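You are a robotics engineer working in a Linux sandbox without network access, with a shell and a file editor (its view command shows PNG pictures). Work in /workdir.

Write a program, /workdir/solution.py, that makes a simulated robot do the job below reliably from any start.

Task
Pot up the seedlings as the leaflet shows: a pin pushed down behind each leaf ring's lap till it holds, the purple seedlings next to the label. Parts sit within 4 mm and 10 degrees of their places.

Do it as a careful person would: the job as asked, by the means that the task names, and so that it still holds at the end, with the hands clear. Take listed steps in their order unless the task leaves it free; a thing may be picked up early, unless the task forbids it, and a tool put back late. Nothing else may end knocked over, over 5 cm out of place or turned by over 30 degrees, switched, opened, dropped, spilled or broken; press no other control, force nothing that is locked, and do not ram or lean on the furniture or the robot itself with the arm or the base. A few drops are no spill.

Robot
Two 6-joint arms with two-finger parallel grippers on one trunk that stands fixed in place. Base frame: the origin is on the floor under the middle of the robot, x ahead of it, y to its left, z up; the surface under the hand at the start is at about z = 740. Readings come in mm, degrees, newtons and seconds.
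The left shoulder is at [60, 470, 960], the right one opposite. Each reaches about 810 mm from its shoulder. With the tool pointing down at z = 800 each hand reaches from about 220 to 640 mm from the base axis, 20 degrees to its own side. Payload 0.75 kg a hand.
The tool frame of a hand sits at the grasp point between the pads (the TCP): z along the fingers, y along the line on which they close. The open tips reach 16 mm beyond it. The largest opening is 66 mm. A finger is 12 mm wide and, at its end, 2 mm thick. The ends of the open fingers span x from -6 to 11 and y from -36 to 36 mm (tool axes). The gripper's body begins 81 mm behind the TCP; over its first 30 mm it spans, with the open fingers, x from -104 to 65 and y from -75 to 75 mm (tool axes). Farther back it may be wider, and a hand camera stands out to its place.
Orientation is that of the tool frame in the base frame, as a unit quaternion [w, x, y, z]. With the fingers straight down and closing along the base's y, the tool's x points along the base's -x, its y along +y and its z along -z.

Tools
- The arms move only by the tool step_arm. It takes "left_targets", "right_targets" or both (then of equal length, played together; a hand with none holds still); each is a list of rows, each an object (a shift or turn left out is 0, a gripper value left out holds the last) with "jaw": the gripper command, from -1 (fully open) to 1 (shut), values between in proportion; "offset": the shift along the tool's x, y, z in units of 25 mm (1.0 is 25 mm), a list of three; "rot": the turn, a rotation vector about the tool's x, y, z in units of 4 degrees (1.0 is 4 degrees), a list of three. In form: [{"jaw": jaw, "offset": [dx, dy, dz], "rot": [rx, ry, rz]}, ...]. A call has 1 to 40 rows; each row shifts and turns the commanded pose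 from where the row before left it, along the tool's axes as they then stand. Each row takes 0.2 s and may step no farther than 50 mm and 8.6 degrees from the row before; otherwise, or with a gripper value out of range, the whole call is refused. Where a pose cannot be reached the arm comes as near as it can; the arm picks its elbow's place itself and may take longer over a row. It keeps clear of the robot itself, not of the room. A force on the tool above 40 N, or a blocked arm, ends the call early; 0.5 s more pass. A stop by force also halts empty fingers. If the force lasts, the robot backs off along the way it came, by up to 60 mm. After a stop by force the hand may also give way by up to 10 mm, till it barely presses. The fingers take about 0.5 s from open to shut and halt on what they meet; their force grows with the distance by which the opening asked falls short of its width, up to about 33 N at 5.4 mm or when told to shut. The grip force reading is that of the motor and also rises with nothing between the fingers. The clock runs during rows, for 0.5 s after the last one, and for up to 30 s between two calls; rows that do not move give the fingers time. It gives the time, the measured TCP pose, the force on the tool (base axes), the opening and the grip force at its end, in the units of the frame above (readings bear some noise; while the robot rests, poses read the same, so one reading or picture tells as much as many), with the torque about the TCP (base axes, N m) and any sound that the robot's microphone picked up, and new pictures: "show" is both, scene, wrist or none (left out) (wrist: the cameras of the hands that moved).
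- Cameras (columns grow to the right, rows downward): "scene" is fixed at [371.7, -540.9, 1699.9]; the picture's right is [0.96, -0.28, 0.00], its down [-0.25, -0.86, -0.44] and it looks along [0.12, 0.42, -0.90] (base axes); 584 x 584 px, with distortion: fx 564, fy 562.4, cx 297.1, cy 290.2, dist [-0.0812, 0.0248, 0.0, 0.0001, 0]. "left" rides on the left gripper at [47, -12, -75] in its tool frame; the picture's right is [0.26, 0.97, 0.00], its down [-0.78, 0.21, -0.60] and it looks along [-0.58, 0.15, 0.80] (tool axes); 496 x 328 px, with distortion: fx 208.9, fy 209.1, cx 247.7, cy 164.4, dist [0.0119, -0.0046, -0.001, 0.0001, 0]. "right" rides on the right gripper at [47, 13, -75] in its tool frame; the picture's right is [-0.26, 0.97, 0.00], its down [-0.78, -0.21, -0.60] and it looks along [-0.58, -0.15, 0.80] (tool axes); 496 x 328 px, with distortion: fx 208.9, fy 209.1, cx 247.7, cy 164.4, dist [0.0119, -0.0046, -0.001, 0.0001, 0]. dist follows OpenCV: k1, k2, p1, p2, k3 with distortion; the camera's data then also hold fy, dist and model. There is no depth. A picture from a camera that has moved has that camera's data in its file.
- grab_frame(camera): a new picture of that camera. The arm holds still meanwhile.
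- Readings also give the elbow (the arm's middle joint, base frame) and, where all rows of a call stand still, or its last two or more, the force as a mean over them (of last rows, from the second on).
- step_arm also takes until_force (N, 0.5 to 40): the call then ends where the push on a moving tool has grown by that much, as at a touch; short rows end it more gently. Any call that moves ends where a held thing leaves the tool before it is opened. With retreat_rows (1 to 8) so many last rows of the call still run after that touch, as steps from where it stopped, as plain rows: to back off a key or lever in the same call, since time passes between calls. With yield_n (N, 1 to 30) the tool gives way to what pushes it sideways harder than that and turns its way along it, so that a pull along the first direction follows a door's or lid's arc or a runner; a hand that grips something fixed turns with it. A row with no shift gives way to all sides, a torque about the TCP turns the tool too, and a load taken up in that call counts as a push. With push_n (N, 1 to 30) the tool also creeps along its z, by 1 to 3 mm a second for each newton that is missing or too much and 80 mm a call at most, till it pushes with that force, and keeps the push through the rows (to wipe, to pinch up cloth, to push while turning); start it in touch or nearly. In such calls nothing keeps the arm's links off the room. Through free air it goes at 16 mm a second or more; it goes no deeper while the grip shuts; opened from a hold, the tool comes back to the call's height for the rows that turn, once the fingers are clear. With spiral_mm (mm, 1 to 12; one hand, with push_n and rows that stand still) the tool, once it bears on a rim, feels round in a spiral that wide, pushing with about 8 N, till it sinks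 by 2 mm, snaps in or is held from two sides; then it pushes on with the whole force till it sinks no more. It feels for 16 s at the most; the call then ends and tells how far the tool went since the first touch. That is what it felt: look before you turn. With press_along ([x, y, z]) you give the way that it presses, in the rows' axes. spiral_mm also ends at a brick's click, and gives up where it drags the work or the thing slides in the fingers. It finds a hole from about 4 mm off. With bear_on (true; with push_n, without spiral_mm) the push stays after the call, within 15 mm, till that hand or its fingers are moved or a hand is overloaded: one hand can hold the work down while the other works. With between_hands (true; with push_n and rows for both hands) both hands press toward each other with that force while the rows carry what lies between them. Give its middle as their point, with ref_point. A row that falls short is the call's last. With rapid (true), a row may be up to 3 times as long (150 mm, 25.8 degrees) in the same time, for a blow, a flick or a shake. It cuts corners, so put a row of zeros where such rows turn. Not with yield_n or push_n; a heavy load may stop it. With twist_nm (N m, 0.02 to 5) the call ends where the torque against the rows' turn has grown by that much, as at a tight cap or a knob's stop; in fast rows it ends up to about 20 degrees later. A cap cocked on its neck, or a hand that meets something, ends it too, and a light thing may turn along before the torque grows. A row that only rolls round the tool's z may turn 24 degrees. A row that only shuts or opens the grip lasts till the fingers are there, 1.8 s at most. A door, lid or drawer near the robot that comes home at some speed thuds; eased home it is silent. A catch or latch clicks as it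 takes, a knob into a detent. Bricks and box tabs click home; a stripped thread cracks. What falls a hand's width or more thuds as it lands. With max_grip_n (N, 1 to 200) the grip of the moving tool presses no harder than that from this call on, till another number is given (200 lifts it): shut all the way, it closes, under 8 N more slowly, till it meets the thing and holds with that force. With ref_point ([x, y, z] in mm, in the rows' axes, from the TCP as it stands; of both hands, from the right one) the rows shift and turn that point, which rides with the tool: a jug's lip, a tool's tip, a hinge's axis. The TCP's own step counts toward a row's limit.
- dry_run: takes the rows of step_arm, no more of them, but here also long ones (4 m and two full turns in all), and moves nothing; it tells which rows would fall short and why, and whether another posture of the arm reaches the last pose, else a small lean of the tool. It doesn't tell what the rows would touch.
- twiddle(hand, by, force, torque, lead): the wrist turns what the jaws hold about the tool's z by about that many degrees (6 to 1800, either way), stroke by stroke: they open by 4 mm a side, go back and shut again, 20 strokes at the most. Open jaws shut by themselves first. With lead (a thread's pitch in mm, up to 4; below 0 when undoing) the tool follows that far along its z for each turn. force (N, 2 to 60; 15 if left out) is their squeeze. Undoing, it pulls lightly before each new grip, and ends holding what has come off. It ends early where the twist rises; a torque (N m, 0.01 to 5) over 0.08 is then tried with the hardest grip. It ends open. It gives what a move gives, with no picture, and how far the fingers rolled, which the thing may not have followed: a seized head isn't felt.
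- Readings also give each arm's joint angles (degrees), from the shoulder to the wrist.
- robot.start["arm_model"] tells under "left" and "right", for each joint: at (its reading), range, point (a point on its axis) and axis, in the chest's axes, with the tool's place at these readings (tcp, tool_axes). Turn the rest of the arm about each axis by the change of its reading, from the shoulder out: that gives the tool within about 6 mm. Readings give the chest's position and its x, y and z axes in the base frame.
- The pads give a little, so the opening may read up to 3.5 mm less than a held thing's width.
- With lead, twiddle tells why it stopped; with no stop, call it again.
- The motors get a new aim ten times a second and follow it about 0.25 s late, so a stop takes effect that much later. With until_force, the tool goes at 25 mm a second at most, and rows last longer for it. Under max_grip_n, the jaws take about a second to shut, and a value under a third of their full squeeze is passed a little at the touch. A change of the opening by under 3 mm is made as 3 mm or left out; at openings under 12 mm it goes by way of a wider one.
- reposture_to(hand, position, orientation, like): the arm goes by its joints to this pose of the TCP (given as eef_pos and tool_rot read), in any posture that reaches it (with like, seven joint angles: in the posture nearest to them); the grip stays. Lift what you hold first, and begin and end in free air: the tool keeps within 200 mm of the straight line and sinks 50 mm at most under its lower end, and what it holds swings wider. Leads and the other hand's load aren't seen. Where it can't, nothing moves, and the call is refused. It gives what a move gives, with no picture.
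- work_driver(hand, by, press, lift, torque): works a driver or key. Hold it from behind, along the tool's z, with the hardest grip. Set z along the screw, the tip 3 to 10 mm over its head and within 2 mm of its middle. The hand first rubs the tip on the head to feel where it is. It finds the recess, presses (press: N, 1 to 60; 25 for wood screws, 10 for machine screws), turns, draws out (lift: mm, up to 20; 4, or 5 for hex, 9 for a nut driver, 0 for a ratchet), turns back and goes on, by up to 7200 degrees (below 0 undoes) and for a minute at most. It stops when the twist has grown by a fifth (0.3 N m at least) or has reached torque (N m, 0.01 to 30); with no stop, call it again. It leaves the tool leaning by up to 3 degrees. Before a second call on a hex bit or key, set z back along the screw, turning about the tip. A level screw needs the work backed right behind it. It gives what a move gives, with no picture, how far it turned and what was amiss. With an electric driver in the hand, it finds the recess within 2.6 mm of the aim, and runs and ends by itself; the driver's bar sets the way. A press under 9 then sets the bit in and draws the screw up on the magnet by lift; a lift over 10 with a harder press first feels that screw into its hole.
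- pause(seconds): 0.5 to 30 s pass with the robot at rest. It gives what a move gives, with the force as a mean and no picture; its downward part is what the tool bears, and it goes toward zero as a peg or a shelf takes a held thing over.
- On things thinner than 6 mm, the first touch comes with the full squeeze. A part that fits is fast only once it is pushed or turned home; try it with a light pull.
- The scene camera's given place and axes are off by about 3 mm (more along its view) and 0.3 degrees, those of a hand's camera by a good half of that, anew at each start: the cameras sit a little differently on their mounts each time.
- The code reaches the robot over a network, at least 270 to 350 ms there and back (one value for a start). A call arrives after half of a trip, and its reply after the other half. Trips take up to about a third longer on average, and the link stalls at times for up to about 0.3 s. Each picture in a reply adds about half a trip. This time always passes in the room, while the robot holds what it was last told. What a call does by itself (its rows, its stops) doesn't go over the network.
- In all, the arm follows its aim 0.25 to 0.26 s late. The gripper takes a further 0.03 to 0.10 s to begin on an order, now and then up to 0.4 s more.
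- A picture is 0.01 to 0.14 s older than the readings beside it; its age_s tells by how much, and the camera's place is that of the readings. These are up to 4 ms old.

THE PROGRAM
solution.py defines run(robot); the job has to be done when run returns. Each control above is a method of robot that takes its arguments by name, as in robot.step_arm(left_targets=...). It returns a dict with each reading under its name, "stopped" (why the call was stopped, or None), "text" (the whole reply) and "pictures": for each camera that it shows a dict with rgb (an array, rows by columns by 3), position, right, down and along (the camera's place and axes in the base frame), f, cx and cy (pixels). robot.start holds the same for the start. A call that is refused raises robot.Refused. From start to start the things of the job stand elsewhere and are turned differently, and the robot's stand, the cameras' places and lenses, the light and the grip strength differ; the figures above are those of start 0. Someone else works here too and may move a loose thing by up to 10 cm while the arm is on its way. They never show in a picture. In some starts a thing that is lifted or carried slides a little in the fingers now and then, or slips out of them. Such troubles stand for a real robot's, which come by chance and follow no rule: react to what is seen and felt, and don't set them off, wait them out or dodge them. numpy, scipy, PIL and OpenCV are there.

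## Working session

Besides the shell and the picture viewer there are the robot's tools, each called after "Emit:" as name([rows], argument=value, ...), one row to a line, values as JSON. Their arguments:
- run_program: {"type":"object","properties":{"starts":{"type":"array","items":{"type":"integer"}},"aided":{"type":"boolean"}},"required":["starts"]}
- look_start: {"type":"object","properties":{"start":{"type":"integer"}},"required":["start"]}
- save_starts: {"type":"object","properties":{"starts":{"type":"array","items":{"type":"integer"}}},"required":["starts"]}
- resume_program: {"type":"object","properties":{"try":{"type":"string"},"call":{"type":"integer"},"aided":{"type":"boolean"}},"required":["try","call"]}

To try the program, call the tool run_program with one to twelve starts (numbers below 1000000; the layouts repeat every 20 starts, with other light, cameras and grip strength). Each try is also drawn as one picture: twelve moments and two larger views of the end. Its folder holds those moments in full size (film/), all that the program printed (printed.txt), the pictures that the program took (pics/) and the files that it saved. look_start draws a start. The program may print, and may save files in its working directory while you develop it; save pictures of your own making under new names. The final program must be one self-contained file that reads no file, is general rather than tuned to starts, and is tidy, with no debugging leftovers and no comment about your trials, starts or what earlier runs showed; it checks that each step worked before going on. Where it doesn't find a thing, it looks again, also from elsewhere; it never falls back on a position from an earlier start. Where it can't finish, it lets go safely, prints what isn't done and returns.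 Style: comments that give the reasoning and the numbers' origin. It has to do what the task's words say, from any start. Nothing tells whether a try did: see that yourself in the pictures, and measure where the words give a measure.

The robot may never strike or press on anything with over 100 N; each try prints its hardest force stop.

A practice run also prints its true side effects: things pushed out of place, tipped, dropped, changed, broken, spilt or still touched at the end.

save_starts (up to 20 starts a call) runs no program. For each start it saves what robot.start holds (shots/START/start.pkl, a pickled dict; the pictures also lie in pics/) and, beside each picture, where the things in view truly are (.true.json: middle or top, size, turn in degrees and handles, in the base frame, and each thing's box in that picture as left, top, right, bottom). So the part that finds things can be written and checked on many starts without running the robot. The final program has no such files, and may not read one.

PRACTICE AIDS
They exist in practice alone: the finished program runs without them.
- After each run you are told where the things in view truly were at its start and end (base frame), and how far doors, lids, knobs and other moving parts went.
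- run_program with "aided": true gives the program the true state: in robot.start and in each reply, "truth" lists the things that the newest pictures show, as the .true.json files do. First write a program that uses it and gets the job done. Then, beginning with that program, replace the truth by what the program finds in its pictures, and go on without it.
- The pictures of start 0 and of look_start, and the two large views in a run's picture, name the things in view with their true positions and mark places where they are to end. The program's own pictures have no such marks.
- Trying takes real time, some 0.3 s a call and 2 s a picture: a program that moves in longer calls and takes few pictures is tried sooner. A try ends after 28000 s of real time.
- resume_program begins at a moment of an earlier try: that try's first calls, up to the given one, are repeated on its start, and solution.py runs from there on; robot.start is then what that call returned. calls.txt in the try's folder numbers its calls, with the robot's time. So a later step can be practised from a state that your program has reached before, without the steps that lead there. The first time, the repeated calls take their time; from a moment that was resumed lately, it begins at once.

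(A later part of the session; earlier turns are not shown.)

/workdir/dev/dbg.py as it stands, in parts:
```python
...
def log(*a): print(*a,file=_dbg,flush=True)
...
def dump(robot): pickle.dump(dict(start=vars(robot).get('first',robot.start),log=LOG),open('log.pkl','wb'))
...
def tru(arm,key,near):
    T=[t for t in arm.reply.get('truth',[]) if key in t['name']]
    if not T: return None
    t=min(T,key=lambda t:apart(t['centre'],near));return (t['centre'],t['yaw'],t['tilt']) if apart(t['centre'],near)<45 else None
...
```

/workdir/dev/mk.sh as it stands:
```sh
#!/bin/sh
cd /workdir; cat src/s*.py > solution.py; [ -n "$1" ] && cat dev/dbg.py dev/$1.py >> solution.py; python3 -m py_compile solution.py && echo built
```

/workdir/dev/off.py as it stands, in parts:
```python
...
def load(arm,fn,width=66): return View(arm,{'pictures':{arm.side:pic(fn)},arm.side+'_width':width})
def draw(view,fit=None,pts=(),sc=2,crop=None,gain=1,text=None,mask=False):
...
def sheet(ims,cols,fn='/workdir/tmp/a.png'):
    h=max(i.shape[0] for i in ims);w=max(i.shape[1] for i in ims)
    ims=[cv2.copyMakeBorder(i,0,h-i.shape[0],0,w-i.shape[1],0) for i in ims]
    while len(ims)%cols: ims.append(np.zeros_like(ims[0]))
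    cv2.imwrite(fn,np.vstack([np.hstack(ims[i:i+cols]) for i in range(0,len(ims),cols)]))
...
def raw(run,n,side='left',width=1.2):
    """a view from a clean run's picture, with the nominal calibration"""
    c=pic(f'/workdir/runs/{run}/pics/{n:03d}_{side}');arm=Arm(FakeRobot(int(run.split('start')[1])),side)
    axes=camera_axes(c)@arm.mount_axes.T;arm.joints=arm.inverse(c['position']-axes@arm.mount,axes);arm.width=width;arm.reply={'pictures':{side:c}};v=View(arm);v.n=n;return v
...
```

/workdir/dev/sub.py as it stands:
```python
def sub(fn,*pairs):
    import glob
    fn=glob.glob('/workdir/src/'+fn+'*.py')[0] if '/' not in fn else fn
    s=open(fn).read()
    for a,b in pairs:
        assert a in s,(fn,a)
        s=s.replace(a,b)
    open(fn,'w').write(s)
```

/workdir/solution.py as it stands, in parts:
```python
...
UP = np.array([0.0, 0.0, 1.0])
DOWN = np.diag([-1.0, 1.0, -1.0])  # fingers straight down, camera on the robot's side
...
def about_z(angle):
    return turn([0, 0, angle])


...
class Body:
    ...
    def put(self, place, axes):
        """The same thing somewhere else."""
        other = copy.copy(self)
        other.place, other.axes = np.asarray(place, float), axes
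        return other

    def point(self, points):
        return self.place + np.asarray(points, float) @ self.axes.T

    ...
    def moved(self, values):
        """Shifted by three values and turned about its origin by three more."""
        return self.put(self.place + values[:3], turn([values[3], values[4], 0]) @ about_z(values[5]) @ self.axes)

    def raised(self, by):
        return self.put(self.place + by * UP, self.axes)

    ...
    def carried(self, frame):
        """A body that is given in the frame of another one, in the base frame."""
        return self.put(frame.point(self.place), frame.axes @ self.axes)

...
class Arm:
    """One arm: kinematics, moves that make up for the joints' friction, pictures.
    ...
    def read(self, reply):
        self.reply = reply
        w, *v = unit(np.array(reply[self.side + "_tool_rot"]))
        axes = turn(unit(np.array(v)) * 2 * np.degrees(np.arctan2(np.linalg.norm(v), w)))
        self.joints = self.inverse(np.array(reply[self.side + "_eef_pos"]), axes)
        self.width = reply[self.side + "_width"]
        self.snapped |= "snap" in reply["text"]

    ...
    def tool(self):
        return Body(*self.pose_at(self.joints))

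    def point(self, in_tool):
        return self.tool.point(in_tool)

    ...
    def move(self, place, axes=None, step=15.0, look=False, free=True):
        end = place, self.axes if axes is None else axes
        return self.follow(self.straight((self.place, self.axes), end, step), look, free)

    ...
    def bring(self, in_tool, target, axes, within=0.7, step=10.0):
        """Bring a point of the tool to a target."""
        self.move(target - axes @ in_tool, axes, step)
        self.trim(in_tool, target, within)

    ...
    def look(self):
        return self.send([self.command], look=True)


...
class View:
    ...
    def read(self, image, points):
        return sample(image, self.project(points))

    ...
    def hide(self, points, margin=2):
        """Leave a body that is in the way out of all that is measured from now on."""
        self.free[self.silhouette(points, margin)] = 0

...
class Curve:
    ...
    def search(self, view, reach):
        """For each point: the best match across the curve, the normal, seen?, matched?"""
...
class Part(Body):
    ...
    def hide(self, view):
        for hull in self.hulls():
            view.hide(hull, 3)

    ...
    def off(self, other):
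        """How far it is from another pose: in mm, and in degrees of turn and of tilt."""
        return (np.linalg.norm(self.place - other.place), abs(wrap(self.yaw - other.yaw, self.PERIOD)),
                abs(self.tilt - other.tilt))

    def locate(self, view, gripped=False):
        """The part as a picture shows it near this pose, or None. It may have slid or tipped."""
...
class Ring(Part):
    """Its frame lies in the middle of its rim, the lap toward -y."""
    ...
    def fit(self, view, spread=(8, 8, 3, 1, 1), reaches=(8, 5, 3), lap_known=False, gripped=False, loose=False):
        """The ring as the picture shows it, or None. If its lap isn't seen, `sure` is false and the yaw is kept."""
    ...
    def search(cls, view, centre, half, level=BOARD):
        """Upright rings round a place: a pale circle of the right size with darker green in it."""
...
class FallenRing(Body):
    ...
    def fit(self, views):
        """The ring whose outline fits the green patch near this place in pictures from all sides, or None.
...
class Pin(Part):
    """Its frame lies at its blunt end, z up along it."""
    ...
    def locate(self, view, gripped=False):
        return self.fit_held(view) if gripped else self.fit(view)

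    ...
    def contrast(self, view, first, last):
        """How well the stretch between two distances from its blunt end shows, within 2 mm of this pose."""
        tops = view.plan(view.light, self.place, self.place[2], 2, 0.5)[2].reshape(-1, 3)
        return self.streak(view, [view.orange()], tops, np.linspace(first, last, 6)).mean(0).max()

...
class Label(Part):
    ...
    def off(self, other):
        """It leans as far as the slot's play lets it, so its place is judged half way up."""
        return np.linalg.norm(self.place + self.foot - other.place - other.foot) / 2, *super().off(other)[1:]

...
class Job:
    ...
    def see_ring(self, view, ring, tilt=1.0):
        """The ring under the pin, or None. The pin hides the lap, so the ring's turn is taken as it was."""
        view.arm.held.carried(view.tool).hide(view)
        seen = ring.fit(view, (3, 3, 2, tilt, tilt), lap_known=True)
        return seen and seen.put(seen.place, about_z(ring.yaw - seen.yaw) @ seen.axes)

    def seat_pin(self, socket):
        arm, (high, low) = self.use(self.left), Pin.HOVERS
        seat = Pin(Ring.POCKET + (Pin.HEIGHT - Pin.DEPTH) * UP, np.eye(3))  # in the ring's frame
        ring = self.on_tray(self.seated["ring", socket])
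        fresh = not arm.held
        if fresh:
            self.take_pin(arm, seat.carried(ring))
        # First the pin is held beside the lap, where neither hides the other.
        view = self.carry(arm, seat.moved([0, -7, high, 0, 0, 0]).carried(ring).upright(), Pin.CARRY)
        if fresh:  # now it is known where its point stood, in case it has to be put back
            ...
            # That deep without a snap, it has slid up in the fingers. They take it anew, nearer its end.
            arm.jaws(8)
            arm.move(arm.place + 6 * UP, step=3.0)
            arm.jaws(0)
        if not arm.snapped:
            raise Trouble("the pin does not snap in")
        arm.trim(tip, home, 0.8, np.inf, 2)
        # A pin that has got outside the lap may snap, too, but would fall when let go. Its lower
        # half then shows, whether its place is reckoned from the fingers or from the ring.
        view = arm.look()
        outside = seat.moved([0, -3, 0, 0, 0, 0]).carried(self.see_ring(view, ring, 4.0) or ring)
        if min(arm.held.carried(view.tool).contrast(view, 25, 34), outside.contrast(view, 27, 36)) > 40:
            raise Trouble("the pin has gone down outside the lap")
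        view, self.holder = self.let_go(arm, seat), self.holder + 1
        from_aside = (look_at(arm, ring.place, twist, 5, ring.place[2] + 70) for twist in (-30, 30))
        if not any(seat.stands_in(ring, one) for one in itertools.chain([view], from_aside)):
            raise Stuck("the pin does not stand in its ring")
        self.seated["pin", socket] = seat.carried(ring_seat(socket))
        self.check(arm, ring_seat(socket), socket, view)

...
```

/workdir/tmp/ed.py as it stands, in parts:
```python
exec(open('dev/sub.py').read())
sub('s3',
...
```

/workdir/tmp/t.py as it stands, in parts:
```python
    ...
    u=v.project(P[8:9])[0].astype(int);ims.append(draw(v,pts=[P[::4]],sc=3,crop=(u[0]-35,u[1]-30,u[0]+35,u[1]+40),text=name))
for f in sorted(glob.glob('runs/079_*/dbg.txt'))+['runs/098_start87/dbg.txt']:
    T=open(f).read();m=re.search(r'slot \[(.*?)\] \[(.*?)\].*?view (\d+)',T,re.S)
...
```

```bash
cd /workdir && grep -H "contrast (2[57]" runs/*/printed.txt | sed 's/runs\///; s/\/printed.txt//' | awk '{print}' | python3 -c "
import sys,re,collections
d=collections.defaultdict(list)
for l in sys.stdin:
    m=re.search(r'^(\S+?):.*contrast \((\d+), (-?\d+), (\d+)',l)
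    if m: d[m[1],int(m[4])].append(int(m[3]))
print(len(d))
for k,v in sorted(d.items(),key=lambda kv:-min(kv[1]))[:25]: print(k,v)
"; sed -n 972,1002p solution.py; sed -n 114,160p solution.py; sed -n 297,440p solution.py
```

```text
0
    def locate(self, view, gripped=False):
        """The part as a picture shows it near this pose, or None. It may have slid or tipped."""
        part = self.fit_held(view) if gripped else self.fit(view)
        if part:
            return part
        # Starts 8 mm and 15 degrees apart are close enough for the fit to catch.
        starts = itertools.product((0, -8, 8), (0,) if gripped else (0, -8, 8), (0, -8, 8), (0, -15, 15))
        found = (self.put(self.place + view.tool.axes @ shift, turn(tip * view.tool.axes[:, 1]) @ self.axes)
                 .fit(view, gripped=gripped, loose=True) for *shift, tip in starts)
        found = (part for part in found if part and (not gripped or part.lies_in(view.tool)))
        return max(found, key=lambda part: part.match.hit.sum(), default=None)

    def lies_in(self, hand):
        """Whether it is where the pads can hold it: between them, along them, and short of their ends."""
        held = self.within(hand)
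        return abs(held.place[1] - self.IN_HAND[1]) < 4 and abs(held.axes[1, 2]) < 0.15 and held.place[2] < TIP[2]

    def squashed(self, points, view, share):
        """Points of the part in the base frame, when the fingers squash it by that share of its width."""
        across = view.tool.axes[:, 1]
        return self.point(points) - share * np.outer(points @ self.axes.T @ across, across)

    @classmethod
    def distinct(cls, found):
        """Drop what was found twice or not at all."""
        parts = []
        for part in filter(None, found):
            if all(apart(part.place, other.place) > 20 for other in parts):
                parts.append(part)
        return parts

class Body:
    """Where a thing is: the origin and axes of its own frame, in the base frame."""

    def __init__(self, place, axes):
        self.place, self.axes = np.asarray(place, float), axes

    def put(self, place, axes):
        """The same thing somewhere else."""
        other = copy.copy(self)
        other.place, other.axes = np.asarray(place, float), axes
        return other

    def point(self, points):
        return self.place + np.asarray(points, float) @ self.axes.T

    def local(self, points):
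        return (np.asarray(points, float) - self.place) @ self.axes

    def moved(self, values):
        """Shifted by three values and turned about its origin by three more."""
        return self.put(self.place + values[:3], turn([values[3], values[4], 0]) @ about_z(values[5]) @ self.axes)

    def raised(self, by):
        return self.put(self.place + by * UP, self.axes)

    def upright(self, twist=0.0):
        return self.put(self.place, about_z(self.yaw + twist))

    def within(self, frame):
        """The same body in the frame of another one."""
        return self.put(frame.local(self.place), frame.axes.T @ self.axes)

    def carried(self, frame):
        """A body that is given in the frame of another one, in the base frame."""
        return self.put(frame.point(self.place), frame.axes @ self.axes)

    def hand_pose(self, held):
        """Where the hand is when the thing that it holds as `held` is here."""
        axes = self.axes @ held.axes.T
        return self.place - axes @ held.place, axes

    @property
    def yaw(self):
        return bearing(self.axes[:, 0])

    @property
    def tilt(self):
    def send(self, commands, look=False, **options):
        """Play joint commands. Returns the picture at their end, if asked for."""
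        while len(commands):
            rows, done = self.rows_for(commands)
            count = len(commands) if len(rows) <= 40 else done[40]
            shown = {"show": "wrist"} if look and count == len(commands) else {}
            targets = [row for row, index in zip(rows, done) if index < count]
            self.read(self.robot.step_arm(**{self.side + "_targets": targets}, **shown, **options))
            self.command, stopped = np.array(commands[count - 1], float), self.reply["stopped"]
            if stopped or "out of reach" in self.reply["text"]:
                # The rest of the rows was dropped, and the arm is now told to stay where it is.
                self.command = self.joints + np.minimum(self.lead(self.joints, 1), 0)  # it has sagged since
                self.doubt, self.astray = self.doubt + 0.1, True
                if "left the tool" not in (stopped or ""):
                    raise Trouble(f"the {self.side} arm stopped: {stopped or 'out of reach'}")
                # Something soft that gives in the grip may set this stop off, too. So the place is
                # noted, the move goes on, and the next picture tells whether the thing is gone.
                self.lost_at = self.place
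                row = re.search(r"row (\d+)", stopped)
                count = min(done[int(row.group(1)) - 1] if row else count, len(commands) - 1)
            commands = commands[count:]
        return View(self) if look else None

    def lead(self, q, way):
        """How far the command must lie ahead of joints that go one way (-1, 1) or are to rest (0)."""
        place, axes = self.forward(q)
        load = apart(place - 0.7 * self.hand * axes[:, 2], self.shoulder) / 500  # on the shoulder
        return (self.leads.mean(0) + way * (self.leads[1] - self.leads[0]) / 2) * [1, load, 1, 1, 1, 1]

    def follow(self, path, look=False, free=True):
        """Lead the joints along a path, and leave them in the middle of their bands, where they don't creep.

        Unless the hand may bear on something (`free` false), the lag that is left at the
        end teaches where the bands lie.
        """
        commands, start, last, way = [], self.joints, self.joints, np.zeros(6)
        for q in path:
            moves = np.abs(q - last) > SMALLEST_STEP
            way, last = np.where(moves, np.sign(q - last), way), np.where(moves, q, last)
            commands.append(last + self.lead(last, way))
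        view = self.send(commands + commands[-1:] * 2 + [last + self.lead(last, 0)], look)
        if free:
            # A Kalman filter on each band's place; a single move ends about 0.15 degrees off by chance.
            self.doubt += 0.001 + 0.0002 * np.abs(last - start).max()
            short = np.clip(last - self.joints, -1, 1)
            gain = self.doubt / (self.doubt + 0.15 ** 2) * ((way != 0) | (np.abs(short) > 0.2))
            self.doubt *= 1 - gain
            usual = LEADS[1] - LEADS[0]
            width = np.clip(self.leads[1] - self.leads[0] + 0.1 * way * np.clip(short, -0.2, 0.2), 0.6 * usual, 2 * usual)
            self.leads = self.leads.mean(0) + gain * short + np.outer([-0.5, 0.5], width)
        return view

    def reposture(self, place, axes):
        """Go to a pose in free air by the robot's own planner, after which the command is known exactly."""
        q = self.joints_for(place, axes)
        q = q + self.lead(q, 0)
        place, axes = self.forward(q)
        half_turn = np.radians(turn_of(axes)) / 2
        angle = np.linalg.norm(half_turn)
        try:
            self.read(self.robot.reposture_to(
                hand=self.side, position=place.tolist(), orientation=[np.cos(angle), *(np.sin(angle) * unit(half_turn))]))
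            self.command, self.leads = q, self.leads - self.leads.mean(0) + LEADS.mean(0)
        except self.robot.Refused:
            pass  # nothing has moved, and `follow` learns the lag in time
        self.doubt, self.astray = self.doubt + 0.02, False

    def straight(self, start, end, step):
        """Joint angles along a straight line between two poses, at about `step` mm a row."""
        spin = turn_of(end[1] @ start[1].T)
        rows = max(np.linalg.norm(end[0] - start[0]) / step, np.linalg.norm(spin) / min(5.0, step / 2))
        return [self.joints_for(start[0] + s * (end[0] - start[0]), turn(s * spin) @ start[1]) for s in eased(rows)]

    def move(self, place, axes=None, step=15.0, look=False, free=True):
        end = place, self.axes if axes is None else axes
        return self.follow(self.straight((self.place, self.axes), end, step), look, free)

    def within_reach(self, place, axes):
        """The place, drawn toward the shoulder as far as the arm needs it."""
        back = unit(at(self.shoulder - place, 0))
        return next((place + d * back for d in range(0, 300, 4) if self.joints_for(place + d * back, axes)[2] > 20), place)

    def travel(self, place, axes, height, look=False):
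        """Up to `height`, across and down again.

        Across it goes joint by joint, which never winds the wrist past its stop and bows
        upward, not downward.
        """
        stops = [(self.place, self.axes)]
        for p, a in stops[0], (place, axes):
            stops.append((self.within_reach(at(p, max(height, p[2])), a), a))
        if self.astray and height:  # after a stop the command is known only roughly
            self.move(*stops[1])
            self.reposture(*stops[1])
            stops[0] = stops[1]
        first, last = (self.joints_for(*stop) for stop in stops[1:])
        rows = max(np.linalg.norm(stops[2][0] - stops[1][0]) / 30, np.abs(last - first).max() / 6)
        return self.follow(self.straight(*stops[:2], 20) + [first + s * (last - first) for s in eased(rows)]
                           + self.straight(stops[2], (place, axes), 15), look)

    def lean_for(self, points, facing):
        """The least lean with which the tool reaches points near the table, facing that way."""
        offset = (np.asarray(points) - self.shoulder)[..., :2]
        along = offset @ heading(facing)[:2]
        room = along ** 2 - (offset ** 2).sum(-1) + EASY_REACH ** 2
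        needed = np.where(room > 0, along - np.sqrt(np.abs(room)), np.inf)
        return np.degrees(np.arcsin(np.clip(needed / self.hand, 0, 1)))

    def facing(self, point):
        return bearing(point - self.shoulder)

    def jacobian(self, in_tool):
        """Shift of a point of the tool per degree of each joint."""
        def where(q):
            place, axes = self.pose_at(q)
            return place + axes @ in_tool
        return np.array([(where(self.joints + d) - where(self.joints)) / 0.01 for d in np.eye(6) * 0.01]).T

    def nudge(self, shift, in_tool, look=False, free=True):
        """Shift a point of the tool by a millimetre or two.

        The big joints stick and slip in steps of 1 to 2 mm, the wrist's in steps of a
        third of that. So the wrist does all sideways work and the shoulder the height.
        """
        used, rows = ([1, 3, 4], 3) if shift[2] else ([3, 4], 2)
        change = np.zeros(6)
        change[used] = np.linalg.solve(self.jacobian(in_tool)[:rows, used], shift[:rows])
        return self.follow([self.joints + change], look, free)

    def trim(self, in_tool, target, within=0.7, height=2.0, tries=6):
        """Take out what friction has left of a move, going by the readings."""
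        for _ in range(tries):
            miss = target - self.point(in_tool)
            miss[2] *= abs(miss[2]) > height
            if np.linalg.norm(miss) < within or self.astray:
                break
            if np.linalg.norm(miss) < 6:
                self.nudge(miss, in_tool)
            else:
                self.move(self.place + miss, step=3.0)

    def bring(self, in_tool, target, axes, within=0.7, step=10.0):
        """Bring a point of the tool to a target."""
        self.move(target - axes @ in_tool, axes, step)
```

```bash
cd /workdir && grep -H "^contrast (2[0-9]" runs/*/dbg.txt | sed 's/runs\///; s/\/dbg.txt//' | python3 -c "
import sys,re,collections
d=collections.defaultdict(list)
for l in sys.stdin:
    m=re.search(r'^(\S+?):.*contrast \((\d+), (-?\d+), (\d+)',l)
    if m: d[m[1],int(m[4])].append(int(m[3]))
print(len(d))
for k,v in sorted(d.items(),key=lambda kv:-min(kv[1]))[:25]: print(k,v)
"; echo; grep -H "^pin " runs/*/printed.txt | sed 's/runs\///; s/\/printed.txt//' | cut -c1-110 | uniq -c | tail -60; echo;  grep -H "FAILED pin" runs/0[6-9]*/dbg.txt runs/1*/dbg.txt| sed 's/runs\///; s/\/dbg.txt//' | cut -c1-110 | uniq -c | tail -40; grep -l "outside the lap" runs/*/solution.py | head -2
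```

```text
0

      1 041_start25:pin 6: the ring sits 1.0 mm and 10 degrees off
      1 041_start26:pin 2: the ring sits 1.3 mm and 9 degrees off
      1 041_start26:pin 4: the ring sits 1.4 mm and 12 degrees off
      1 041_start26:pin 6: the ring sits 1.2 mm and 16 degrees off
      1 045_start30:pin 1: the pin has missed the gap behind the lap
      1 045_start37:pin 5: the ring sits 1.3 mm and 9 degrees off
      1 046_start46:pin 6: the pin has missed the gap behind the lap
      1 046_start53:pin 6: the pin has missed the gap behind the lap
      1 053_start41:pin 5: the pin has missed the gap behind the lap
      1 053_start45:pin 2: the pin has missed the gap behind the lap
      1 059_start50:pin 4: the ring sits 1.2 mm and 8 degrees off
      1 062_start63:pin 6: the pin is no longer in the hand
      1 062_start63:pin 6: the pin is not seen clearly in the hand
      1 062_start63:pin 6: the tray is not seen
      1 062_start63:pin 6: the pin is no longer in the hand
      2 062_start63:pin 6: no pin is found
      1 062_start67:pin 4: the pin has missed the gap behind the lap
      1 066_start83:pin 4: the pin does not snap in
      1 066_start83:pin 4: the ring sits 16.7 mm and 3 degrees off
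      1 068_start83:pin 4: the pin does not snap in
      1 068_start83:pin 4: the ring sits 15.3 mm and 4 degrees off
      1 070_start85:pin 1: the ring sits 1.6 mm and 8 degrees off
      1 070_start90:pin 6: the pin is no longer in the hand
      1 070_start90:pin 6: no pin is found
      2 070_start90:pin 6: the pin is no longer in the hand
      1 070_start90:pin 6: no pin is found
      1 070_start90:pin 6: the pin is no longer in the hand
      1 070_start92:pin 3: the ring sits 1.5 mm and 7 degrees off
      1 070_start93:pin 3: the pin has missed the gap behind the lap
      1 079_start85:pin 1: the pin has missed the gap behind the lap
      1 079_start90:pin 5: the pin does not snap in
      1 079_start90:pin 5: the pin is no longer in the hand
      6 079_start90:pin 6: no pin is found
      1 079_start95:pin 2: the pin has missed the gap behind the lap
      1 079_start97:pin 1: the pin has missed the gap behind the lap
      1 080_start90:pin 3: the ring sits 1.2 mm and 6 degrees off
      1 084_start101:pin 5: the ring sits 1.2 mm and 7 degrees off
      1 084_start109:pin 3: the ring sits 1.0 mm and 15 degrees off
      1 094_start102:pin 5: the pin has gone down outside the lap
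      1 094_start102:pin 5: the ring sits 15.3 mm and 4 degrees off
      1 095_start110:pin 2: the pin has missed the gap behind the lap
      1 095_start112:pin 6: the pin does not stand in its ring
      1 095_start113:pin 5: the pin has missed the gap behind the lap
      1 103_start137:pin 5: the ring is not seen in its place
      2 103_start138:pin 4: the pin is no longer in the hand
      4 103_start138:pin 4: the pins' board is not seen
      1 108_start140:pin 5: the ring sits 2.4 mm and 9 degrees off
      5 108_start140:pin 6: no pin is found
      1 108_start140:pin 6: the pin is not seen clearly in the hand
      1 108_start143:pin 6: the ring sits 11.5 mm and 22 degrees off
      1 109_start148:pin 3: the ring sits 0.5 mm and 8 degrees off
      1 109_start153:pin 2: the pin does not snap in
      1 109_start153:pin 2: the pin is no longer in the hand
      1 109_start153:pin 6: the pin does not snap in
      1 109_start153:pin 6: the pin is no longer in the hand
      6 109_start153:pin 6: no pin is found
      1 116_start156:pin 6: the pin has missed the gap behind the lap
      1 116_start160:pin 2: the pin has gone down outside the lap
      1 116_start160:pin 2: the ring sits 14.7 mm and 7 degrees off
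      1 116_start162:pin 6: the ring sits 1.5 mm and 11 degrees off

      1 066_start83:FAILED pin 3 the pin does not snap in
      1 066_start83:FAILED pin 3 the ring sits 16.7 mm and 3 degrees off
      1 068_start83:FAILED pin 3 the pin does not snap in
      1 068_start83:FAILED pin 3 the ring sits 15.3 mm and 4 degrees off
      1 070_start85:FAILED pin 0 the ring sits 1.6 mm and 8 degrees off
      1 070_start90:FAILED pin 5 the pin is no longer in the hand
      1 070_start90:FAILED pin 5 no pin is found
      2 070_start90:FAILED pin 5 the pin is no longer in the hand
      1 070_start90:FAILED pin 5 no pin is found
      1 070_start90:FAILED pin 5 the pin is no longer in the hand
      1 070_start92:FAILED pin 2 the ring sits 1.5 mm and 7 degrees off
      1 070_start93:FAILED pin 2 the pin has missed the gap behind the lap
      1 079_start85:FAILED pin 0 the pin has missed the gap behind the lap
      1 079_start90:FAILED pin 4 the pin does not snap in
      1 079_start90:FAILED pin 4 the pin is no longer in the hand
      6 079_start90:FAILED pin 5 no pin is found
      1 079_start95:FAILED pin 1 the pin has missed the gap behind the lap
      1 079_start97:FAILED pin 0 the pin has missed the gap behind the lap
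      1 080_start90:FAILED pin 2 the ring sits 1.2 mm and 6 degrees off
      1 108_start140:FAILED pin 4 the ring sits 2.4 mm and 9 degrees off
      5 108_start140:FAILED pin 5 no pin is found
      1 108_start140:FAILED pin 5 the pin is not seen clearly in the hand
      1 108_start143:FAILED pin 5 the ring sits 11.5 mm and 22 degrees off
runs/083_start94/solution.py
runs/084_start100/solution.py
```

```bash
cd /workdir && ls -d runs/*start94 runs/*start102 runs/*start112 runs/*start153 runs/*start83; cat runs/079_start94/printed.txt; ls runs/083_start94; grep -n "contrast\|outside\|SOUND" runs/083_start94/dbg.txt | head -20; ls tmp/*.py | tail -40; cat dev/pinv.py; grep -l "contrast" tmp/*.py dev/*.py
```

```text
runs/066_start83
runs/068_start83
runs/069_start83
runs/079_start94
runs/083_start94
runs/084_start102
runs/085_start94
runs/094_start102
runs/095_start112
runs/109_start153
runs/110_start153
runs/111_start153
ring 3: the ring is no longer where it was
All six seedlings are potted up, and the label is in.
calls.txt
dbg.txt
film
film.png
log.pkl
moves.txt
pics
pin.state
printed.txt
solution.py
33: SOUND  0.0, 0.0002], [0.0, 1.0, 0.0], [-0.0002, 0.0, 1.0]] heard: snap
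67: SOUND  0.0, 0.0001], [0.0, 1.0, 0.0], [-0.0001, 0.0, 1.0]] heard: snap
100: SOUND  0.0, 0.0001], [0.0, 1.0, 0.0], [-0.0001, 0.0, 1.0]] heard: snap
139: SOUND  [[1.0, 0.0, 0.0], [0.0, 1.0, 0.0], [0.0, 0.0, 1.0]] heard: snap
174: SOUND  [[1.0, 0.0, 0.0], [0.0, 1.0, 0.0], [0.0, 0.0, 1.0]] heard: snap
206: SOUND  0.0, 0.0001], [0.0, 1.0, 0.0], [-0.0001, 0.0, 1.0]] heard: snap
tmp/all.py
tmp/an.py
tmp/ed.py
tmp/heldtest.py
tmp/pinviews.py
tmp/post.py
tmp/r.py
tmp/relay_test.py
tmp/relay_test2.py
tmp/ringbias.py
tmp/shows.py
tmp/solution_109.py
tmp/solution_ctx14a.py
tmp/t.py
tmp/t2.py
import pickle,glob,re
def released(pats):
  for d in sorted(sum((glob.glob('runs/%s_*'%p) for p in pats),[])):
    t=open(d+'/dbg.txt').read().replace('array','').replace('np.','');R=None
    for seg in re.split(r'\n(?=## )',t):
        m=re.search(r"view (\d+) _follow/let_go/seat_pin",seg);r=re.findall(r"see_ring \(\(\((\[.*?\])\), (.*?),",seg)
        if not m: continue
        R=R or Run(d[5:]);v=R[int(m[1])];ring=Ring(eval(r[-1][0]),about_z(float(r[-1][1]))).locate(v)
        if ring: yield d[5:],v,ring
tmp/all.py
tmp/solution_109.py
tmp/solution_ctx14a.py
dev/e20.py
```

```bash
cd /workdir && cat tmp/pinviews.py tmp/shows.py tmp/post.py; grep -n "Pin, *'contrast\|Pin,'contrast" dev/*.py; grep -h "^contrast" runs/1*/dbg.txt | head -5; grep -n "view .* seat_pin\|^## pin\|see_ring" runs/079_start94/dbg.txt | cut -c1-200
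```

```text
def pinviews():
    out=[]
    for name in ['034_start%d'%s for s in range(1,7)]+['031_start7','031_start0','033_start0']:
        R=Run(name)
        for n,l in enumerate(R.log):
            if 'take/seat_pin' in l['tag']:
                v=R[n];p=v.tool.point([4,0,42])
                if name[:3]!='034': v.arm.error=v.arm.error+np.r_[np.zeros(8),4];v.correct()
                P=[t for t in tr(v,'pin') if apart(t['centre'],p)<12]
                if P: v.name=name[2:3]+name[-1]+' %d'%n;v.pin=P[0];v.p=p;out.append(v)
    return out
seat=Pin(Ring.POCKET + (Pin.HEIGHT - Pin.DEPTH) * UP, np.eye(3))
def score(pin,view,a,b):
    tops=view.plan(view.light,pin.place,pin.place[2],2,0.5)[2].reshape(-1,3)
    return round(float(pin.streak(view,[view.orange()],tops,np.linspace(a,b,6)).mean(0).max()))
def test(v):
    held=Pin(Pin.IN_HAND,DOWN);pin=held.carried(v.tool);pin.hide(v)
    r0=Ring(pin.foot+22*UP-about_z(-179)@Ring.POCKET,about_z(-179))
    r=r0.fit(v,(5,5,4,4,4),lap_known=True) or r0.locate(v)
    if not r: return None
    r=r.put(r.place,about_z(-179-r.yaw)@r.axes);v.ring=r
    return [score(seat.moved([0,-d,0,0,0,0]).carried(r),v,a,b) for d in (2,3) for a,b in((25,34),(27,36))]
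if __name__=='__main__':
  import os
  P=[]
  for run in ['082_start90','094_start102']+['084_start%d'%k for k in range(100,110)]+['083_start94']:
    N=sorted(int(f.split('/')[-1][:3]) for f in glob.glob(f'runs/{run}/pics/*_left.png'))
    z={n:json.load(open(f'runs/{run}/pics/{n:03d}_left.json'))['position'][2] for n in N}
    if run[:3]=='082': sel=N[-1:]
    else: sel=[N[i] for i in range(3,len(N)-1) if z[N[i-3]]-10>z[N[i-2]]>z[N[i-1]]+4>z[N[i]]+10 and z[N[i]]<893 and N[i-2]==N[i-3]+1]
    print(run,[(n,test(raw(run,n))) for n in sel])
seat=Pin(Ring.POCKET + (Pin.HEIGHT - Pin.DEPTH) * UP, np.eye(3))
def score(pin,view,a,b):
    tops=view.plan(view.light,pin.place,pin.place[2],2,0.5)[2].reshape(-1,3)
    return round(float(pin.streak(view,[view.orange()],tops,np.linspace(a,b,6)).mean(0).max()))
def ring_in(v,near):
    r=Ring(at(near,788),about_z(-179));r=r.fit(v,lap_known=True) or r.locate(v);return r
for run in ['094_start102']+['084_start%d'%k for k in range(100,110)]+['095_start%d'%k for k in range(110,120)]:
    N=sorted(int(f.split('/')[-1][:3]) for f in glob.glob(f'runs/{run}/pics/*_left.png'))
    z={n:json.load(open(f'runs/{run}/pics/{n:03d}_left.json'))['position'][2] for n in N}
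    sel=[N[i+1] for i in range(3,len(N)-1) if z[N[i-3]]-10>z[N[i-2]]>z[N[i-1]]+2>z[N[i]]+6 and z[N[i]]<900 and N[i-2]==N[i-3]+1 and N[i+1]==N[i]+2]
    out=[]
    for n in sel:
        v=raw(run,n,width=24);r=ring_in(v,v.tool.place-[0,21,0])
        out.append(r and (score(seat.carried(r),v,3,16),score(seat.carried(r.upright(40)),v,3,16)))
    print(run[-3:],out)
dev/e20.py:51:trace(Pin,'contrast',lambda s,a,r:(a[1],round(float(r)),a[0].n))
181:## pin 0 t=463
192:see_ring ((array([360.9,  82.3, 788.5]), -178.6, 0.5), False, 'tip in ring', array([ -0.1, -21.7,   7.4]))
204:  view 64 seat_pin/work t=523
205:see_ring ((array([359.6,  83.4, 789.4]), -178.6, 3.1), np.False_, 'tip in ring', array([ -0.1, -20.9,  -6.7]))
217:## pin 1 t=536
224:see_ring ((array([430.6,  82.5, 788.2]), -178.8, 0.1), np.True_, 'tip in ring', array([ -0.2, -19.9,  10.3]))
240:  view 69 seat_pin/work t=578
241:see_ring ((array([430.3,  82.6, 788.7]), -178.8, 0.6), np.False_, 'tip in ring', array([ -0.5, -20.5,  -5.4]))
252:## pin 2 t=592
259:see_ring ((array([501.5,  81.6, 788.7]), -179.6, 0.3), False, 'tip in ring', array([  0.5, -22.1,   8.4]))
267:  view 74 seat_pin/work t=627
268:see_ring ((array([500.9,  83.2, 788.9]), -179.6, 2.0), np.False_, 'tip in ring', array([  1.2, -22. ,  -6.5]))
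278:## pin 3 t=639
285:see_ring ((array([360. , 151.7, 788.4]), -178.7, 0.1), np.True_, 'tip in ring', array([ -1.6, -20.6,   9.6]))
301:  view 79 seat_pin/work t=688
302:see_ring ((array([359.4, 152.6, 789.2]), -178.7, 1.5), np.False_, 'tip in ring', array([  0.8, -21.7,  -5.9]))
316:## pin 4 t=704
323:see_ring ((array([431.2, 152.3, 788.7]), -179.4, 0.5), False, 'tip in ring', array([  2.2, -21.8,   6.7]))
337:  view 84 seat_pin/work t=745
338:see_ring ((array([431.1, 152.3, 788.4]), -179.4, 0.6), np.False_, 'tip in ring', array([  0.6, -21.6,  -5. ]))
350:## pin 5 t=757
357:see_ring ((array([500.7, 152.1, 788.4]), -178.4, 0.6), np.True_, 'tip in ring', array([ -1.2, -20.4,   9.8]))
367:  view 89 seat_pin/work t=795
368:see_ring ((array([500.3, 153. , 788.9]), -178.4, 2.2), False, 'tip in ring', array([  1.1, -21.1,  -6.8]))
```

```bash
cd /workdir && cat dev/t.sh; cat runs/082_start90/printed.txt; tail -30 runs/082_start90/dbg.txt | cut -c1-200; tail -30 runs/082_start90/solution.py | cut -c1-200; cat > tmp/pressed.py <<'E'
import os
seat=Pin(Ring.POCKET + (Pin.HEIGHT - Pin.DEPTH) * UP, np.eye(3))
def pressed():
  runs=['082_start90']+[d[5:] for d in sorted(glob.glob('runs/*')) if int(d[5:8])>=83 and os.path.exists(d+'/pics') and not os.path.exists(d+'/dbg.txt') or d[5:8] in('108',)]
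  for run in runs:
    N=sorted(int(f.split('/')[-1].split('_')[0]) for f in glob.glob(f'runs/{run}/pics/*_left.png'))
    z={n:json.load(open(f'runs/{run}/pics/{n:03d}_left.json'))['position'][2] for n in N}
    if run[:3]=='082': sel=N[-1:]
    else: sel=[N[i] for i in range(3,len(N)-1) if z[N[i-3]]-10>z[N[i-2]]>z[N[i-1]]+4>z[N[i]]+10 and z[N[i]]<897 and N[i-2]<=N[i-3]+2 and N[i]>N[i-1]+2]
    for n in sel:
        v=raw(run,n);v.run=run
        pin=Pin(Pin.IN_HAND,DOWN).carried(v.tool);pin.hide(v);v.pin=pin
        r0=Ring(pin.foot+22*UP-about_z(-179)@Ring.POCKET,about_z(-179))
        r=r0.fit(v,(5,5,4,4,4),lap_known=True) or r0.locate(v)
        if r: v.ring=r.put(r.place,about_z(-179-r.yaw)@r.axes);yield v
E
cat > tmp/t.py <<'E'
exec(open('dev/off.py').read());exec(open('tmp/pressed.py').read())
V=list(pressed());print(len(V))
for v in V: v.s=(v.pin.contrast(v,25,34),seat.moved([0,-3,0,0,0,0]).carried(v.ring).contrast(v,27,36))
V.sort(key=lambda v:-min(v.s))
print([(v.run,v.n,np.round(v.s)) for v in V[:14]])
ims=[]
for v in V[:8]+[v for v in V[8:] if (v.run,v.n)==('116_start160',237) or v.run=='094_start102'][-2:]:
    o=seat.moved([0,-3,0,0,0,0]).carried(v.ring)
    ims.append(draw(v,pts=[v.pin.point(np.outer([-25,-34],UP)),o.point(np.outer([-27,-36],UP))],sc=6,crop=(220,70,275,135),text=f'{v.run[-3:]} {v.n} {np.round(v.s)}'))
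sheet(ims,5)
pickle.dump([(v.run,v.n,v.ring.place,v.ring.axes) for v in V],open('tmp/pressed.pk','wb'))
E
python3 tmp/t.py
```

```text
#!/bin/sh
cd /workdir; rm -f tmp/a.png; (echo "exec(open('dev/off.py').read())"; cat) > tmp/t.py; python3 tmp/t.py 2>&1 | tail -${1:-60}
    for f in sorted(glob.glob('/workdir/runs/*/*.state')):
        s=pickle.load(open(f,'rb'))
        if np.abs(s[0][2]['left'][2]['joints']-Arm.__dict__['inverse'](_unpack(s[0][2]['left']),*_pose(robot.start,'left'))).max()<0.6 and abs(s[1]-robot.start['time'])<8 and (best is None or abs(s[1]
    j=_unpack(best[0]);robot.first=best[2];j.failures=collections.Counter()
    for k,v in vars(Job(type('R',(),{'start':best[2]}))).items(): vars(j).setdefault(k,v)
    for a in j.left,j.right:
        for k,v in vars(Arm(type('R',(),{'start':best[2]}),a.side)).items(): vars(a).setdefault(k,v)
        a.robot=robot;a.read(robot.start)
    return j
def _pose(reply,side):
    w,*v=unit(np.array(reply[side+'_tool_rot']));return np.array(reply[side+'_eef_pos']),turn(unit(np.array(v))*2*np.degrees(np.arctan2(np.linalg.norm(v),w)))
def dump(robot): pickle.dump(dict(start=vars(robot).get('first',robot.start),log=LOG),open('log.pkl','wb'))
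def B(b): return None if b is None else (b.place.round(1),round(float(b.yaw),1),round(b.tilt,1))
def tru(arm,key,near):
    T=[t for t in arm.reply.get('truth',[]) if key in t['name']]
    if not T: return None
    t=min(T,key=lambda t:apart(t['centre'],near));return (t['centre'],t['yaw'],t['tilt']) if apart(t['centre'],near)<45 else None
_fo=Arm.follow
_mv=open('moves.txt','w')
def _follow(self,path,*a,**k):
    q0=self.joints.copy();r=_fo(self,path,*a,**k)
    print('t=%.0f'%self.reply['time'],self.side[0],'want',path[-1]-q0,'short',path[-1]-self.joints,'mid',self.leads.mean(0),file=_mv,flush=True);return r
Arm.follow=_follow
def logtrims():
    _tr=Arm.trim
    def _trim(self,in_tool,target,*a,**k):
        m0=target-self.point(in_tool);t0=self.reply['time'];_tr(self,in_tool,target,*a,**k);log(' trim',m0,'->',target-self.point(in_tool),'%.1fs'%(self.reply['time']-t0))
    Arm.trim=_trim
def run(robot):
    pickle.dump(robot.step_arm(left_targets=[{}],show='wrist'),open('v.pkl','wb'))
345
[('082_start90', 260, array([111., 103.], dtype=float32)), ('109_start146', 223, array([82., 73.], dtype=float32)), ('109_start146', 253, array([66., 43.], dtype=float32)), ('084_start106', 249, array([64., 42.], dtype=float32)), ('099_start127', 255, array([67., 41.], dtype=float32)), ('084_start106', 315, array([42., 40.], dtype=float32)), ('103_start132', 273, array([40., 45.], dtype=float32)), ('116_start164', 423, array([80., 37.], dtype=float32)), ('116_start158', 357, array([43., 36.], dtype=float32)), ('103_start138', 272, array([61., 34.], dtype=float32)), ('095_start118', 366, array([48., 29.], dtype=float32)), ('084_start106', 215, array([73., 29.], dtype=float32)), ('095_start119', 263, array([36., 29.], dtype=float32)), ('109_start152', 347, array([44., 28.], dtype=float32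))]
```

View /workdir/tmp/a.png

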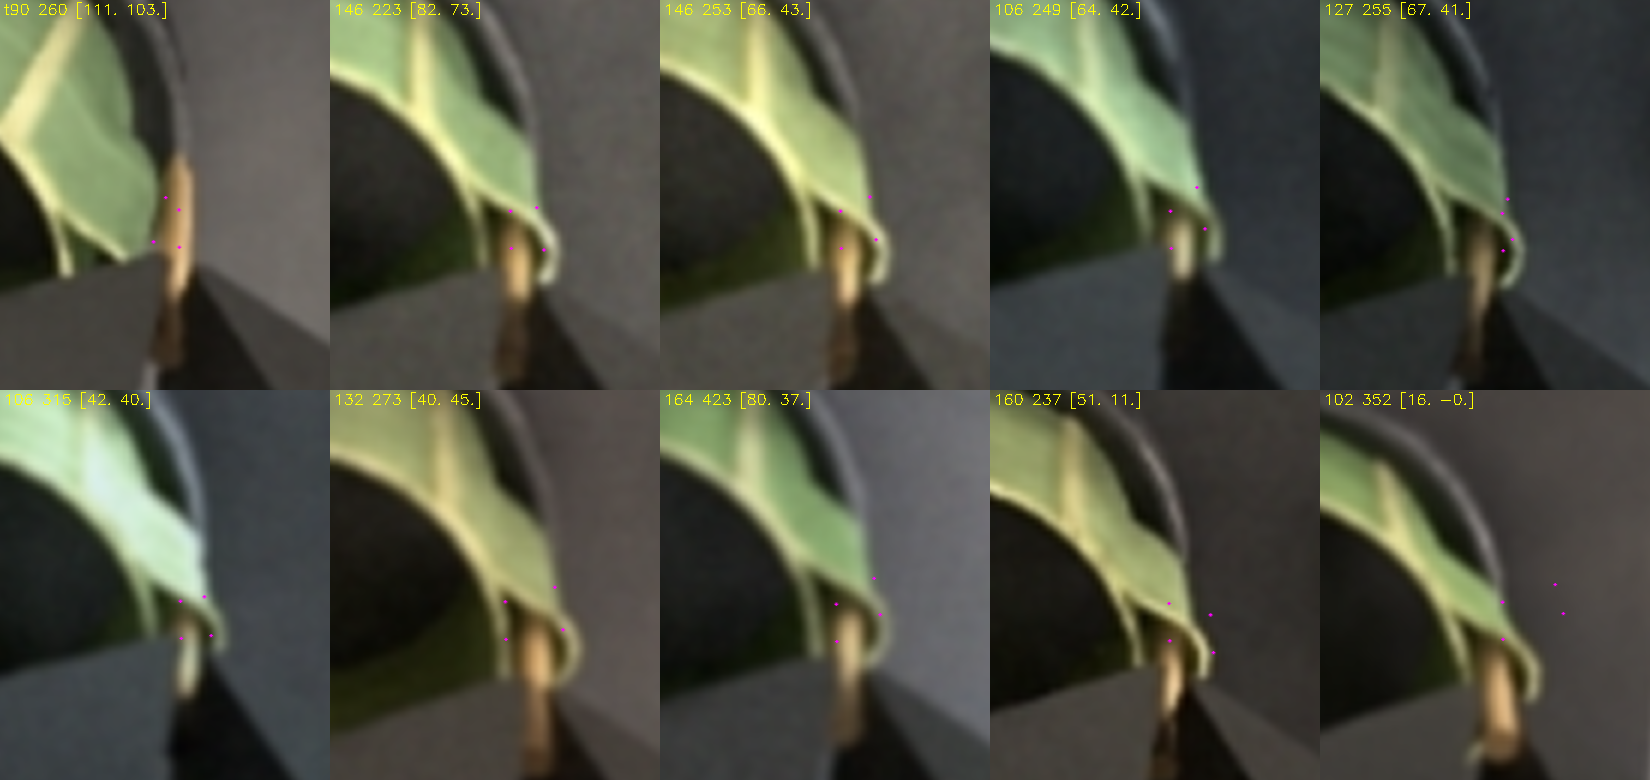

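```bash
cd /workdir && cp solution.py tmp/solution_116.py && mkdir -p tmp/src116 && cp src/*.py tmp/src116/ && cat dev/at.sh && ls runs/1*/ring.state && grep -H "CHECKPOINT ring" runs/108*/dbg.txt && python3 - <<'E'
exec(open('dev/sub.py').read())
sub('s9',('''    def seat_pin(self, socket):
''','''    def comes_along(self, arm, ring):
        """Whether the ring rises with the pin, by over half as much. The pull stays within the collar's 8 mm."""
        place, axes = arm.place, arm.axes
        seen = self.see_ring(arm.move(place + 6 * UP, axes, 3.0, look=True, free=False), ring.raised(2), 4.0)
        lift = arm.place[2] - place[2]
        arm.move(place, axes, 3.0, free=False)
        return seen and (seen.point(Ring.POCKET) - ring.point(Ring.POCKET))[2] > lift / 2

    def seat_pin(self, socket):
'''),('''        # half then shows, whether its place is reckoned from the fingers or from the ring.
        view = arm.look()
        outside = seat.moved([0, -3, 0, 0, 0, 0]).carried(self.see_ring(view, ring, 4.0) or ring)
        if min(arm.held.carried(view.tool).contrast(view, 25, 34), outside.contrast(view, 27, 36)) > 40:
''','''        # half then shows, whether its place is reckoned from the fingers or from the ring.
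        # Part of that half may also show down in the gap, so a light pull has the last word.
        view = arm.look()
        seen = self.see_ring(view, ring, 4.0) or ring
        outside = seat.moved([0, -3, 0, 0, 0, 0]).carried(seen)
        shows = min(arm.held.carried(view.tool).contrast(view, 25, 34), outside.contrast(view, 27, 36)) > 40
        if shows and not self.comes_along(arm, seen):
'''))
E
cp dev/e20.py dev/e38.py; cat >> dev/e38.py <<'E'
UNTIL='pin'
_con=Pin.contrast
Pin.contrast=lambda s,v,a,b:max(_con(s,v,a,b),99*(a>20))
_ca=Job.comes_along;_sr=Job.see_ring;LAST=[]
def _see(self,view,*a):
    r=_sr(self,view,*a);LAST.append((view,r));return r
Job.see_ring=_see
def _comes(self,arm,ring,tag='IN'):
    t0=arm.tool;r=_ca(self,arm,ring);v,s=LAST[-1]
    log('PULL',tag,bool(r),v.n,'lift',(v.tool.place-t0.place).round(1),'pocket',s and (s.point(Ring.POCKET)-ring.point(Ring.POCKET)).round(1),'mid',s and (s.place-ring.place).round(1),'back',(arm.place-t0.place).round(1),tru(v.arm,'ring',ring.place));return r
Job.comes_along=_comes
_ea=Arm.ease;JOB=[]
_wk=Job.work
def _work(self): JOB.append(self);_wk(self)
Job.work=_work
def _ease(self,tip,mouth,depth):
    if isinstance(self.held,Pin):
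        j=JOB[0];ring=[r for v,r in LAST if r][-1];p,ax=self.place,self.axes;out=-6.5*ring.axes[:,1]
        self.bring(tip,mouth+out+6*UP,ax,0.7,4);self.move(self.place-26*UP,ax,3.0);r=j.see_ring(self.look(),ring,4.0) or ring
        _comes(j,self,r,'OUT');self.move(self.place+28*UP,ax,5.0);self.move(p,ax,4.0)
    _ea(self,tip,mouth,depth)
Arm.ease=_ease
E
dev/mk.sh e38
```

```text
#!/bin/sh
# dev/at.sh run name -> call number of the checkpoint
cd /workdir; for r in $1; do t=$(grep "CHECKPOINT $2" runs/$r/dbg.txt | tail -1 | sed 's/.*t=//'); echo $r $(grep " $t s" runs/$r/calls.txt); done
builtls: cannot access 'runs/1*/ring.state': No such file or directory
```

```bash
cd /workdir && ls runs/*/ring.state | tail -20; ls runs/108_start141; grep -c comes_along src/s9_steps.py; diff -r src tmp/src116 && cmp tmp/solution_116.py runs/116_start160/solution.py && echo backup ok
```

```text
runs/070_start86/ring.state
runs/070_start87/ring.state
runs/070_start88/ring.state
runs/070_start89/ring.state
runs/070_start90/ring.state
runs/070_start91/ring.state
runs/070_start92/ring.state
runs/070_start93/ring.state
runs/078_start84/ring.state
runs/079_start84/ring.state
runs/079_start85/ring.state
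runs/079_start87/ring.state
runs/079_start90/ring.state
runs/079_start94/ring.state
runs/079_start95/ring.state
runs/079_start96/ring.state
runs/079_start97/ring.state
runs/079_start98/ring.state
runs/079_start99/ring.state
runs/080_start90/ring.state
calls.txt
dbg.txt
film
film.png
log.pkl
moves.txt
pics
printed.txt
solution.py
0
backup ok
```

```bash
cd /workdir && python3 - <<'E'
exec(open('dev/sub.py').read())
sub('s9',('''    def seat_pin(self, socket):
''','''    def comes_along(self, arm, ring):
        """Whether the ring rises with the pin, by over half as much. The pull stays within the collar's 8 mm."""
        place, axes = arm.place, arm.axes
        seen = self.see_ring(arm.move(place + 6 * UP, axes, 3.0, look=True, free=False), ring.raised(2), 4.0)
        lift = arm.place[2] - place[2]
        arm.move(place, axes, 3.0, free=False)
        return seen and (seen.point(Ring.POCKET) - ring.point(Ring.POCKET))[2] > lift / 2

    def seat_pin(self, socket):
'''),('''        # half then shows, whether its place is reckoned from the fingers or from the ring.
        view = arm.look()
        outside = seat.moved([0, -3, 0, 0, 0, 0]).carried(self.see_ring(view, ring, 4.0) or ring)
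        if min(arm.held.carried(view.tool).contrast(view, 25, 34), outside.contrast(view, 27, 36)) > 40:
''','''        # half then shows, whether its place is reckoned from the fingers or from the ring.
        # Part of that half may also show down in the gap, so a light pull has the last word.
        view = arm.look()
        seen = self.see_ring(view, ring, 4.0) or ring
        outside = seat.moved([0, -3, 0, 0, 0, 0]).carried(seen)
        shows = min(arm.held.carried(view.tool).contrast(view, 25, 34), outside.contrast(view, 27, 36)) > 40
        if shows and not self.comes_along(arm, seen):
'''))
E
dev/mk.sh e38; dev/at.sh "079_start84 079_start96 079_start98" ring
```

```text
built
079_start84 156 436.4 s step_arm
079_start96 141 410.5 s step_arm
079_start98 133 405.4 s step_arm
```

Emit:
resume_program(try="079_start96", call=141, aided=true)

```text
start 96: the program ran to its end; ended at 1741 s after 522 calls; force stops 0; side effects: none; picture: runs/117_start96/film.png
truly, at the start (base frame, mm): black potting tray middle [536.0, 40.0, 757.0], turned -103.0 degrees; rolled leaf ring middle [422.0, 410.0, 765.0], turned -77.0 degrees; green plug seedling middle [423.0, -177.0, 789.0], turned -137.0 degrees; rolled leaf ring middle [420.0, 334.0, 765.0], turned -132.0 degrees; green plug seedling middle [554.0, -241.0, 789.0], turned -86.0 degrees; rolled leaf ring middle [506.0, 405.0, 765.0], turned -32.0 degrees; green plug seedling middle [444.0, -328.0, 789.0], turned -86.0 degrees; rolled leaf ring middle [502.0, 329.0, 765.0], turned -87.0 degrees; purple plug seedling middle [548.0, -161.0, 789.0], turned -86.0 degrees; rolled leaf ring middle [588.0, 405.0, 765.0], turned -112.0 degrees; purple plug seedling middle [439.0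, -248.0, 789.0], turned -86.0 degrees; rolled leaf ring middle [586.0, 325.0, 765.0], turned -57.0 degrees; purple plug seedling middle [559.0, -320.0, 789.0], turned -86.0 degrees; yellow row label middle [643.0, -215.0, 789.0], turned -86.0 degrees; parts board middle [523.0, -243.0, 754.0], turned -86.0 degrees; parts board middle [540.0, 336.0, 786.0], turned -92.0 degrees
truly, at the end (base frame, mm): black potting tray middle [477.0, 106.0, 757.0], turned -179.0 degrees; rolled leaf ring middle [545.0, 154.0, 771.0], turned -178.0 degrees; green plug seedling middle [546.0, 151.0, 795.0], turned -179.0 degrees; rolled leaf ring middle [476.0, 154.0, 771.0], turned -179.0 degrees; green plug seedling middle [406.0, 150.0, 795.0], turned -179.0 degrees; rolled leaf ring middle [477.0, 82.0, 771.0], turned -179.0 degrees; green plug seedling middle [476.0, 151.0, 795.0], turned 180.0 degrees; rolled leaf ring middle [406.0, 83.0, 771.0], turned -176.0 degrees; purple plug seedling middle [477.0, 81.0, 795.0], turned -179.0 degrees; rolled leaf ring middle [406.0, 152.0, 771.0], turned -179.0 degrees; purple plug seedling middle [546.0, 82.0, 795.0], turned -178.0 degrees; rolled leaf ring middle [546.0, 85.0, 771.0], turned -177.0 degrees; purple plug seedling middle [406.0, 81.0, 795.0], turned -179.0 degrees; yellow row label middle [477.0, 30.0, 795.0], turned 1.0 degrees; palm rib pin middle [476.0, 100.0, 786.0], turned -143.0 degrees; palm rib pin middle [545.0, 103.0, 786.0], turned -157.0 degrees
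pin 6: the ring sits 0.8 mm and 1 degrees off
```

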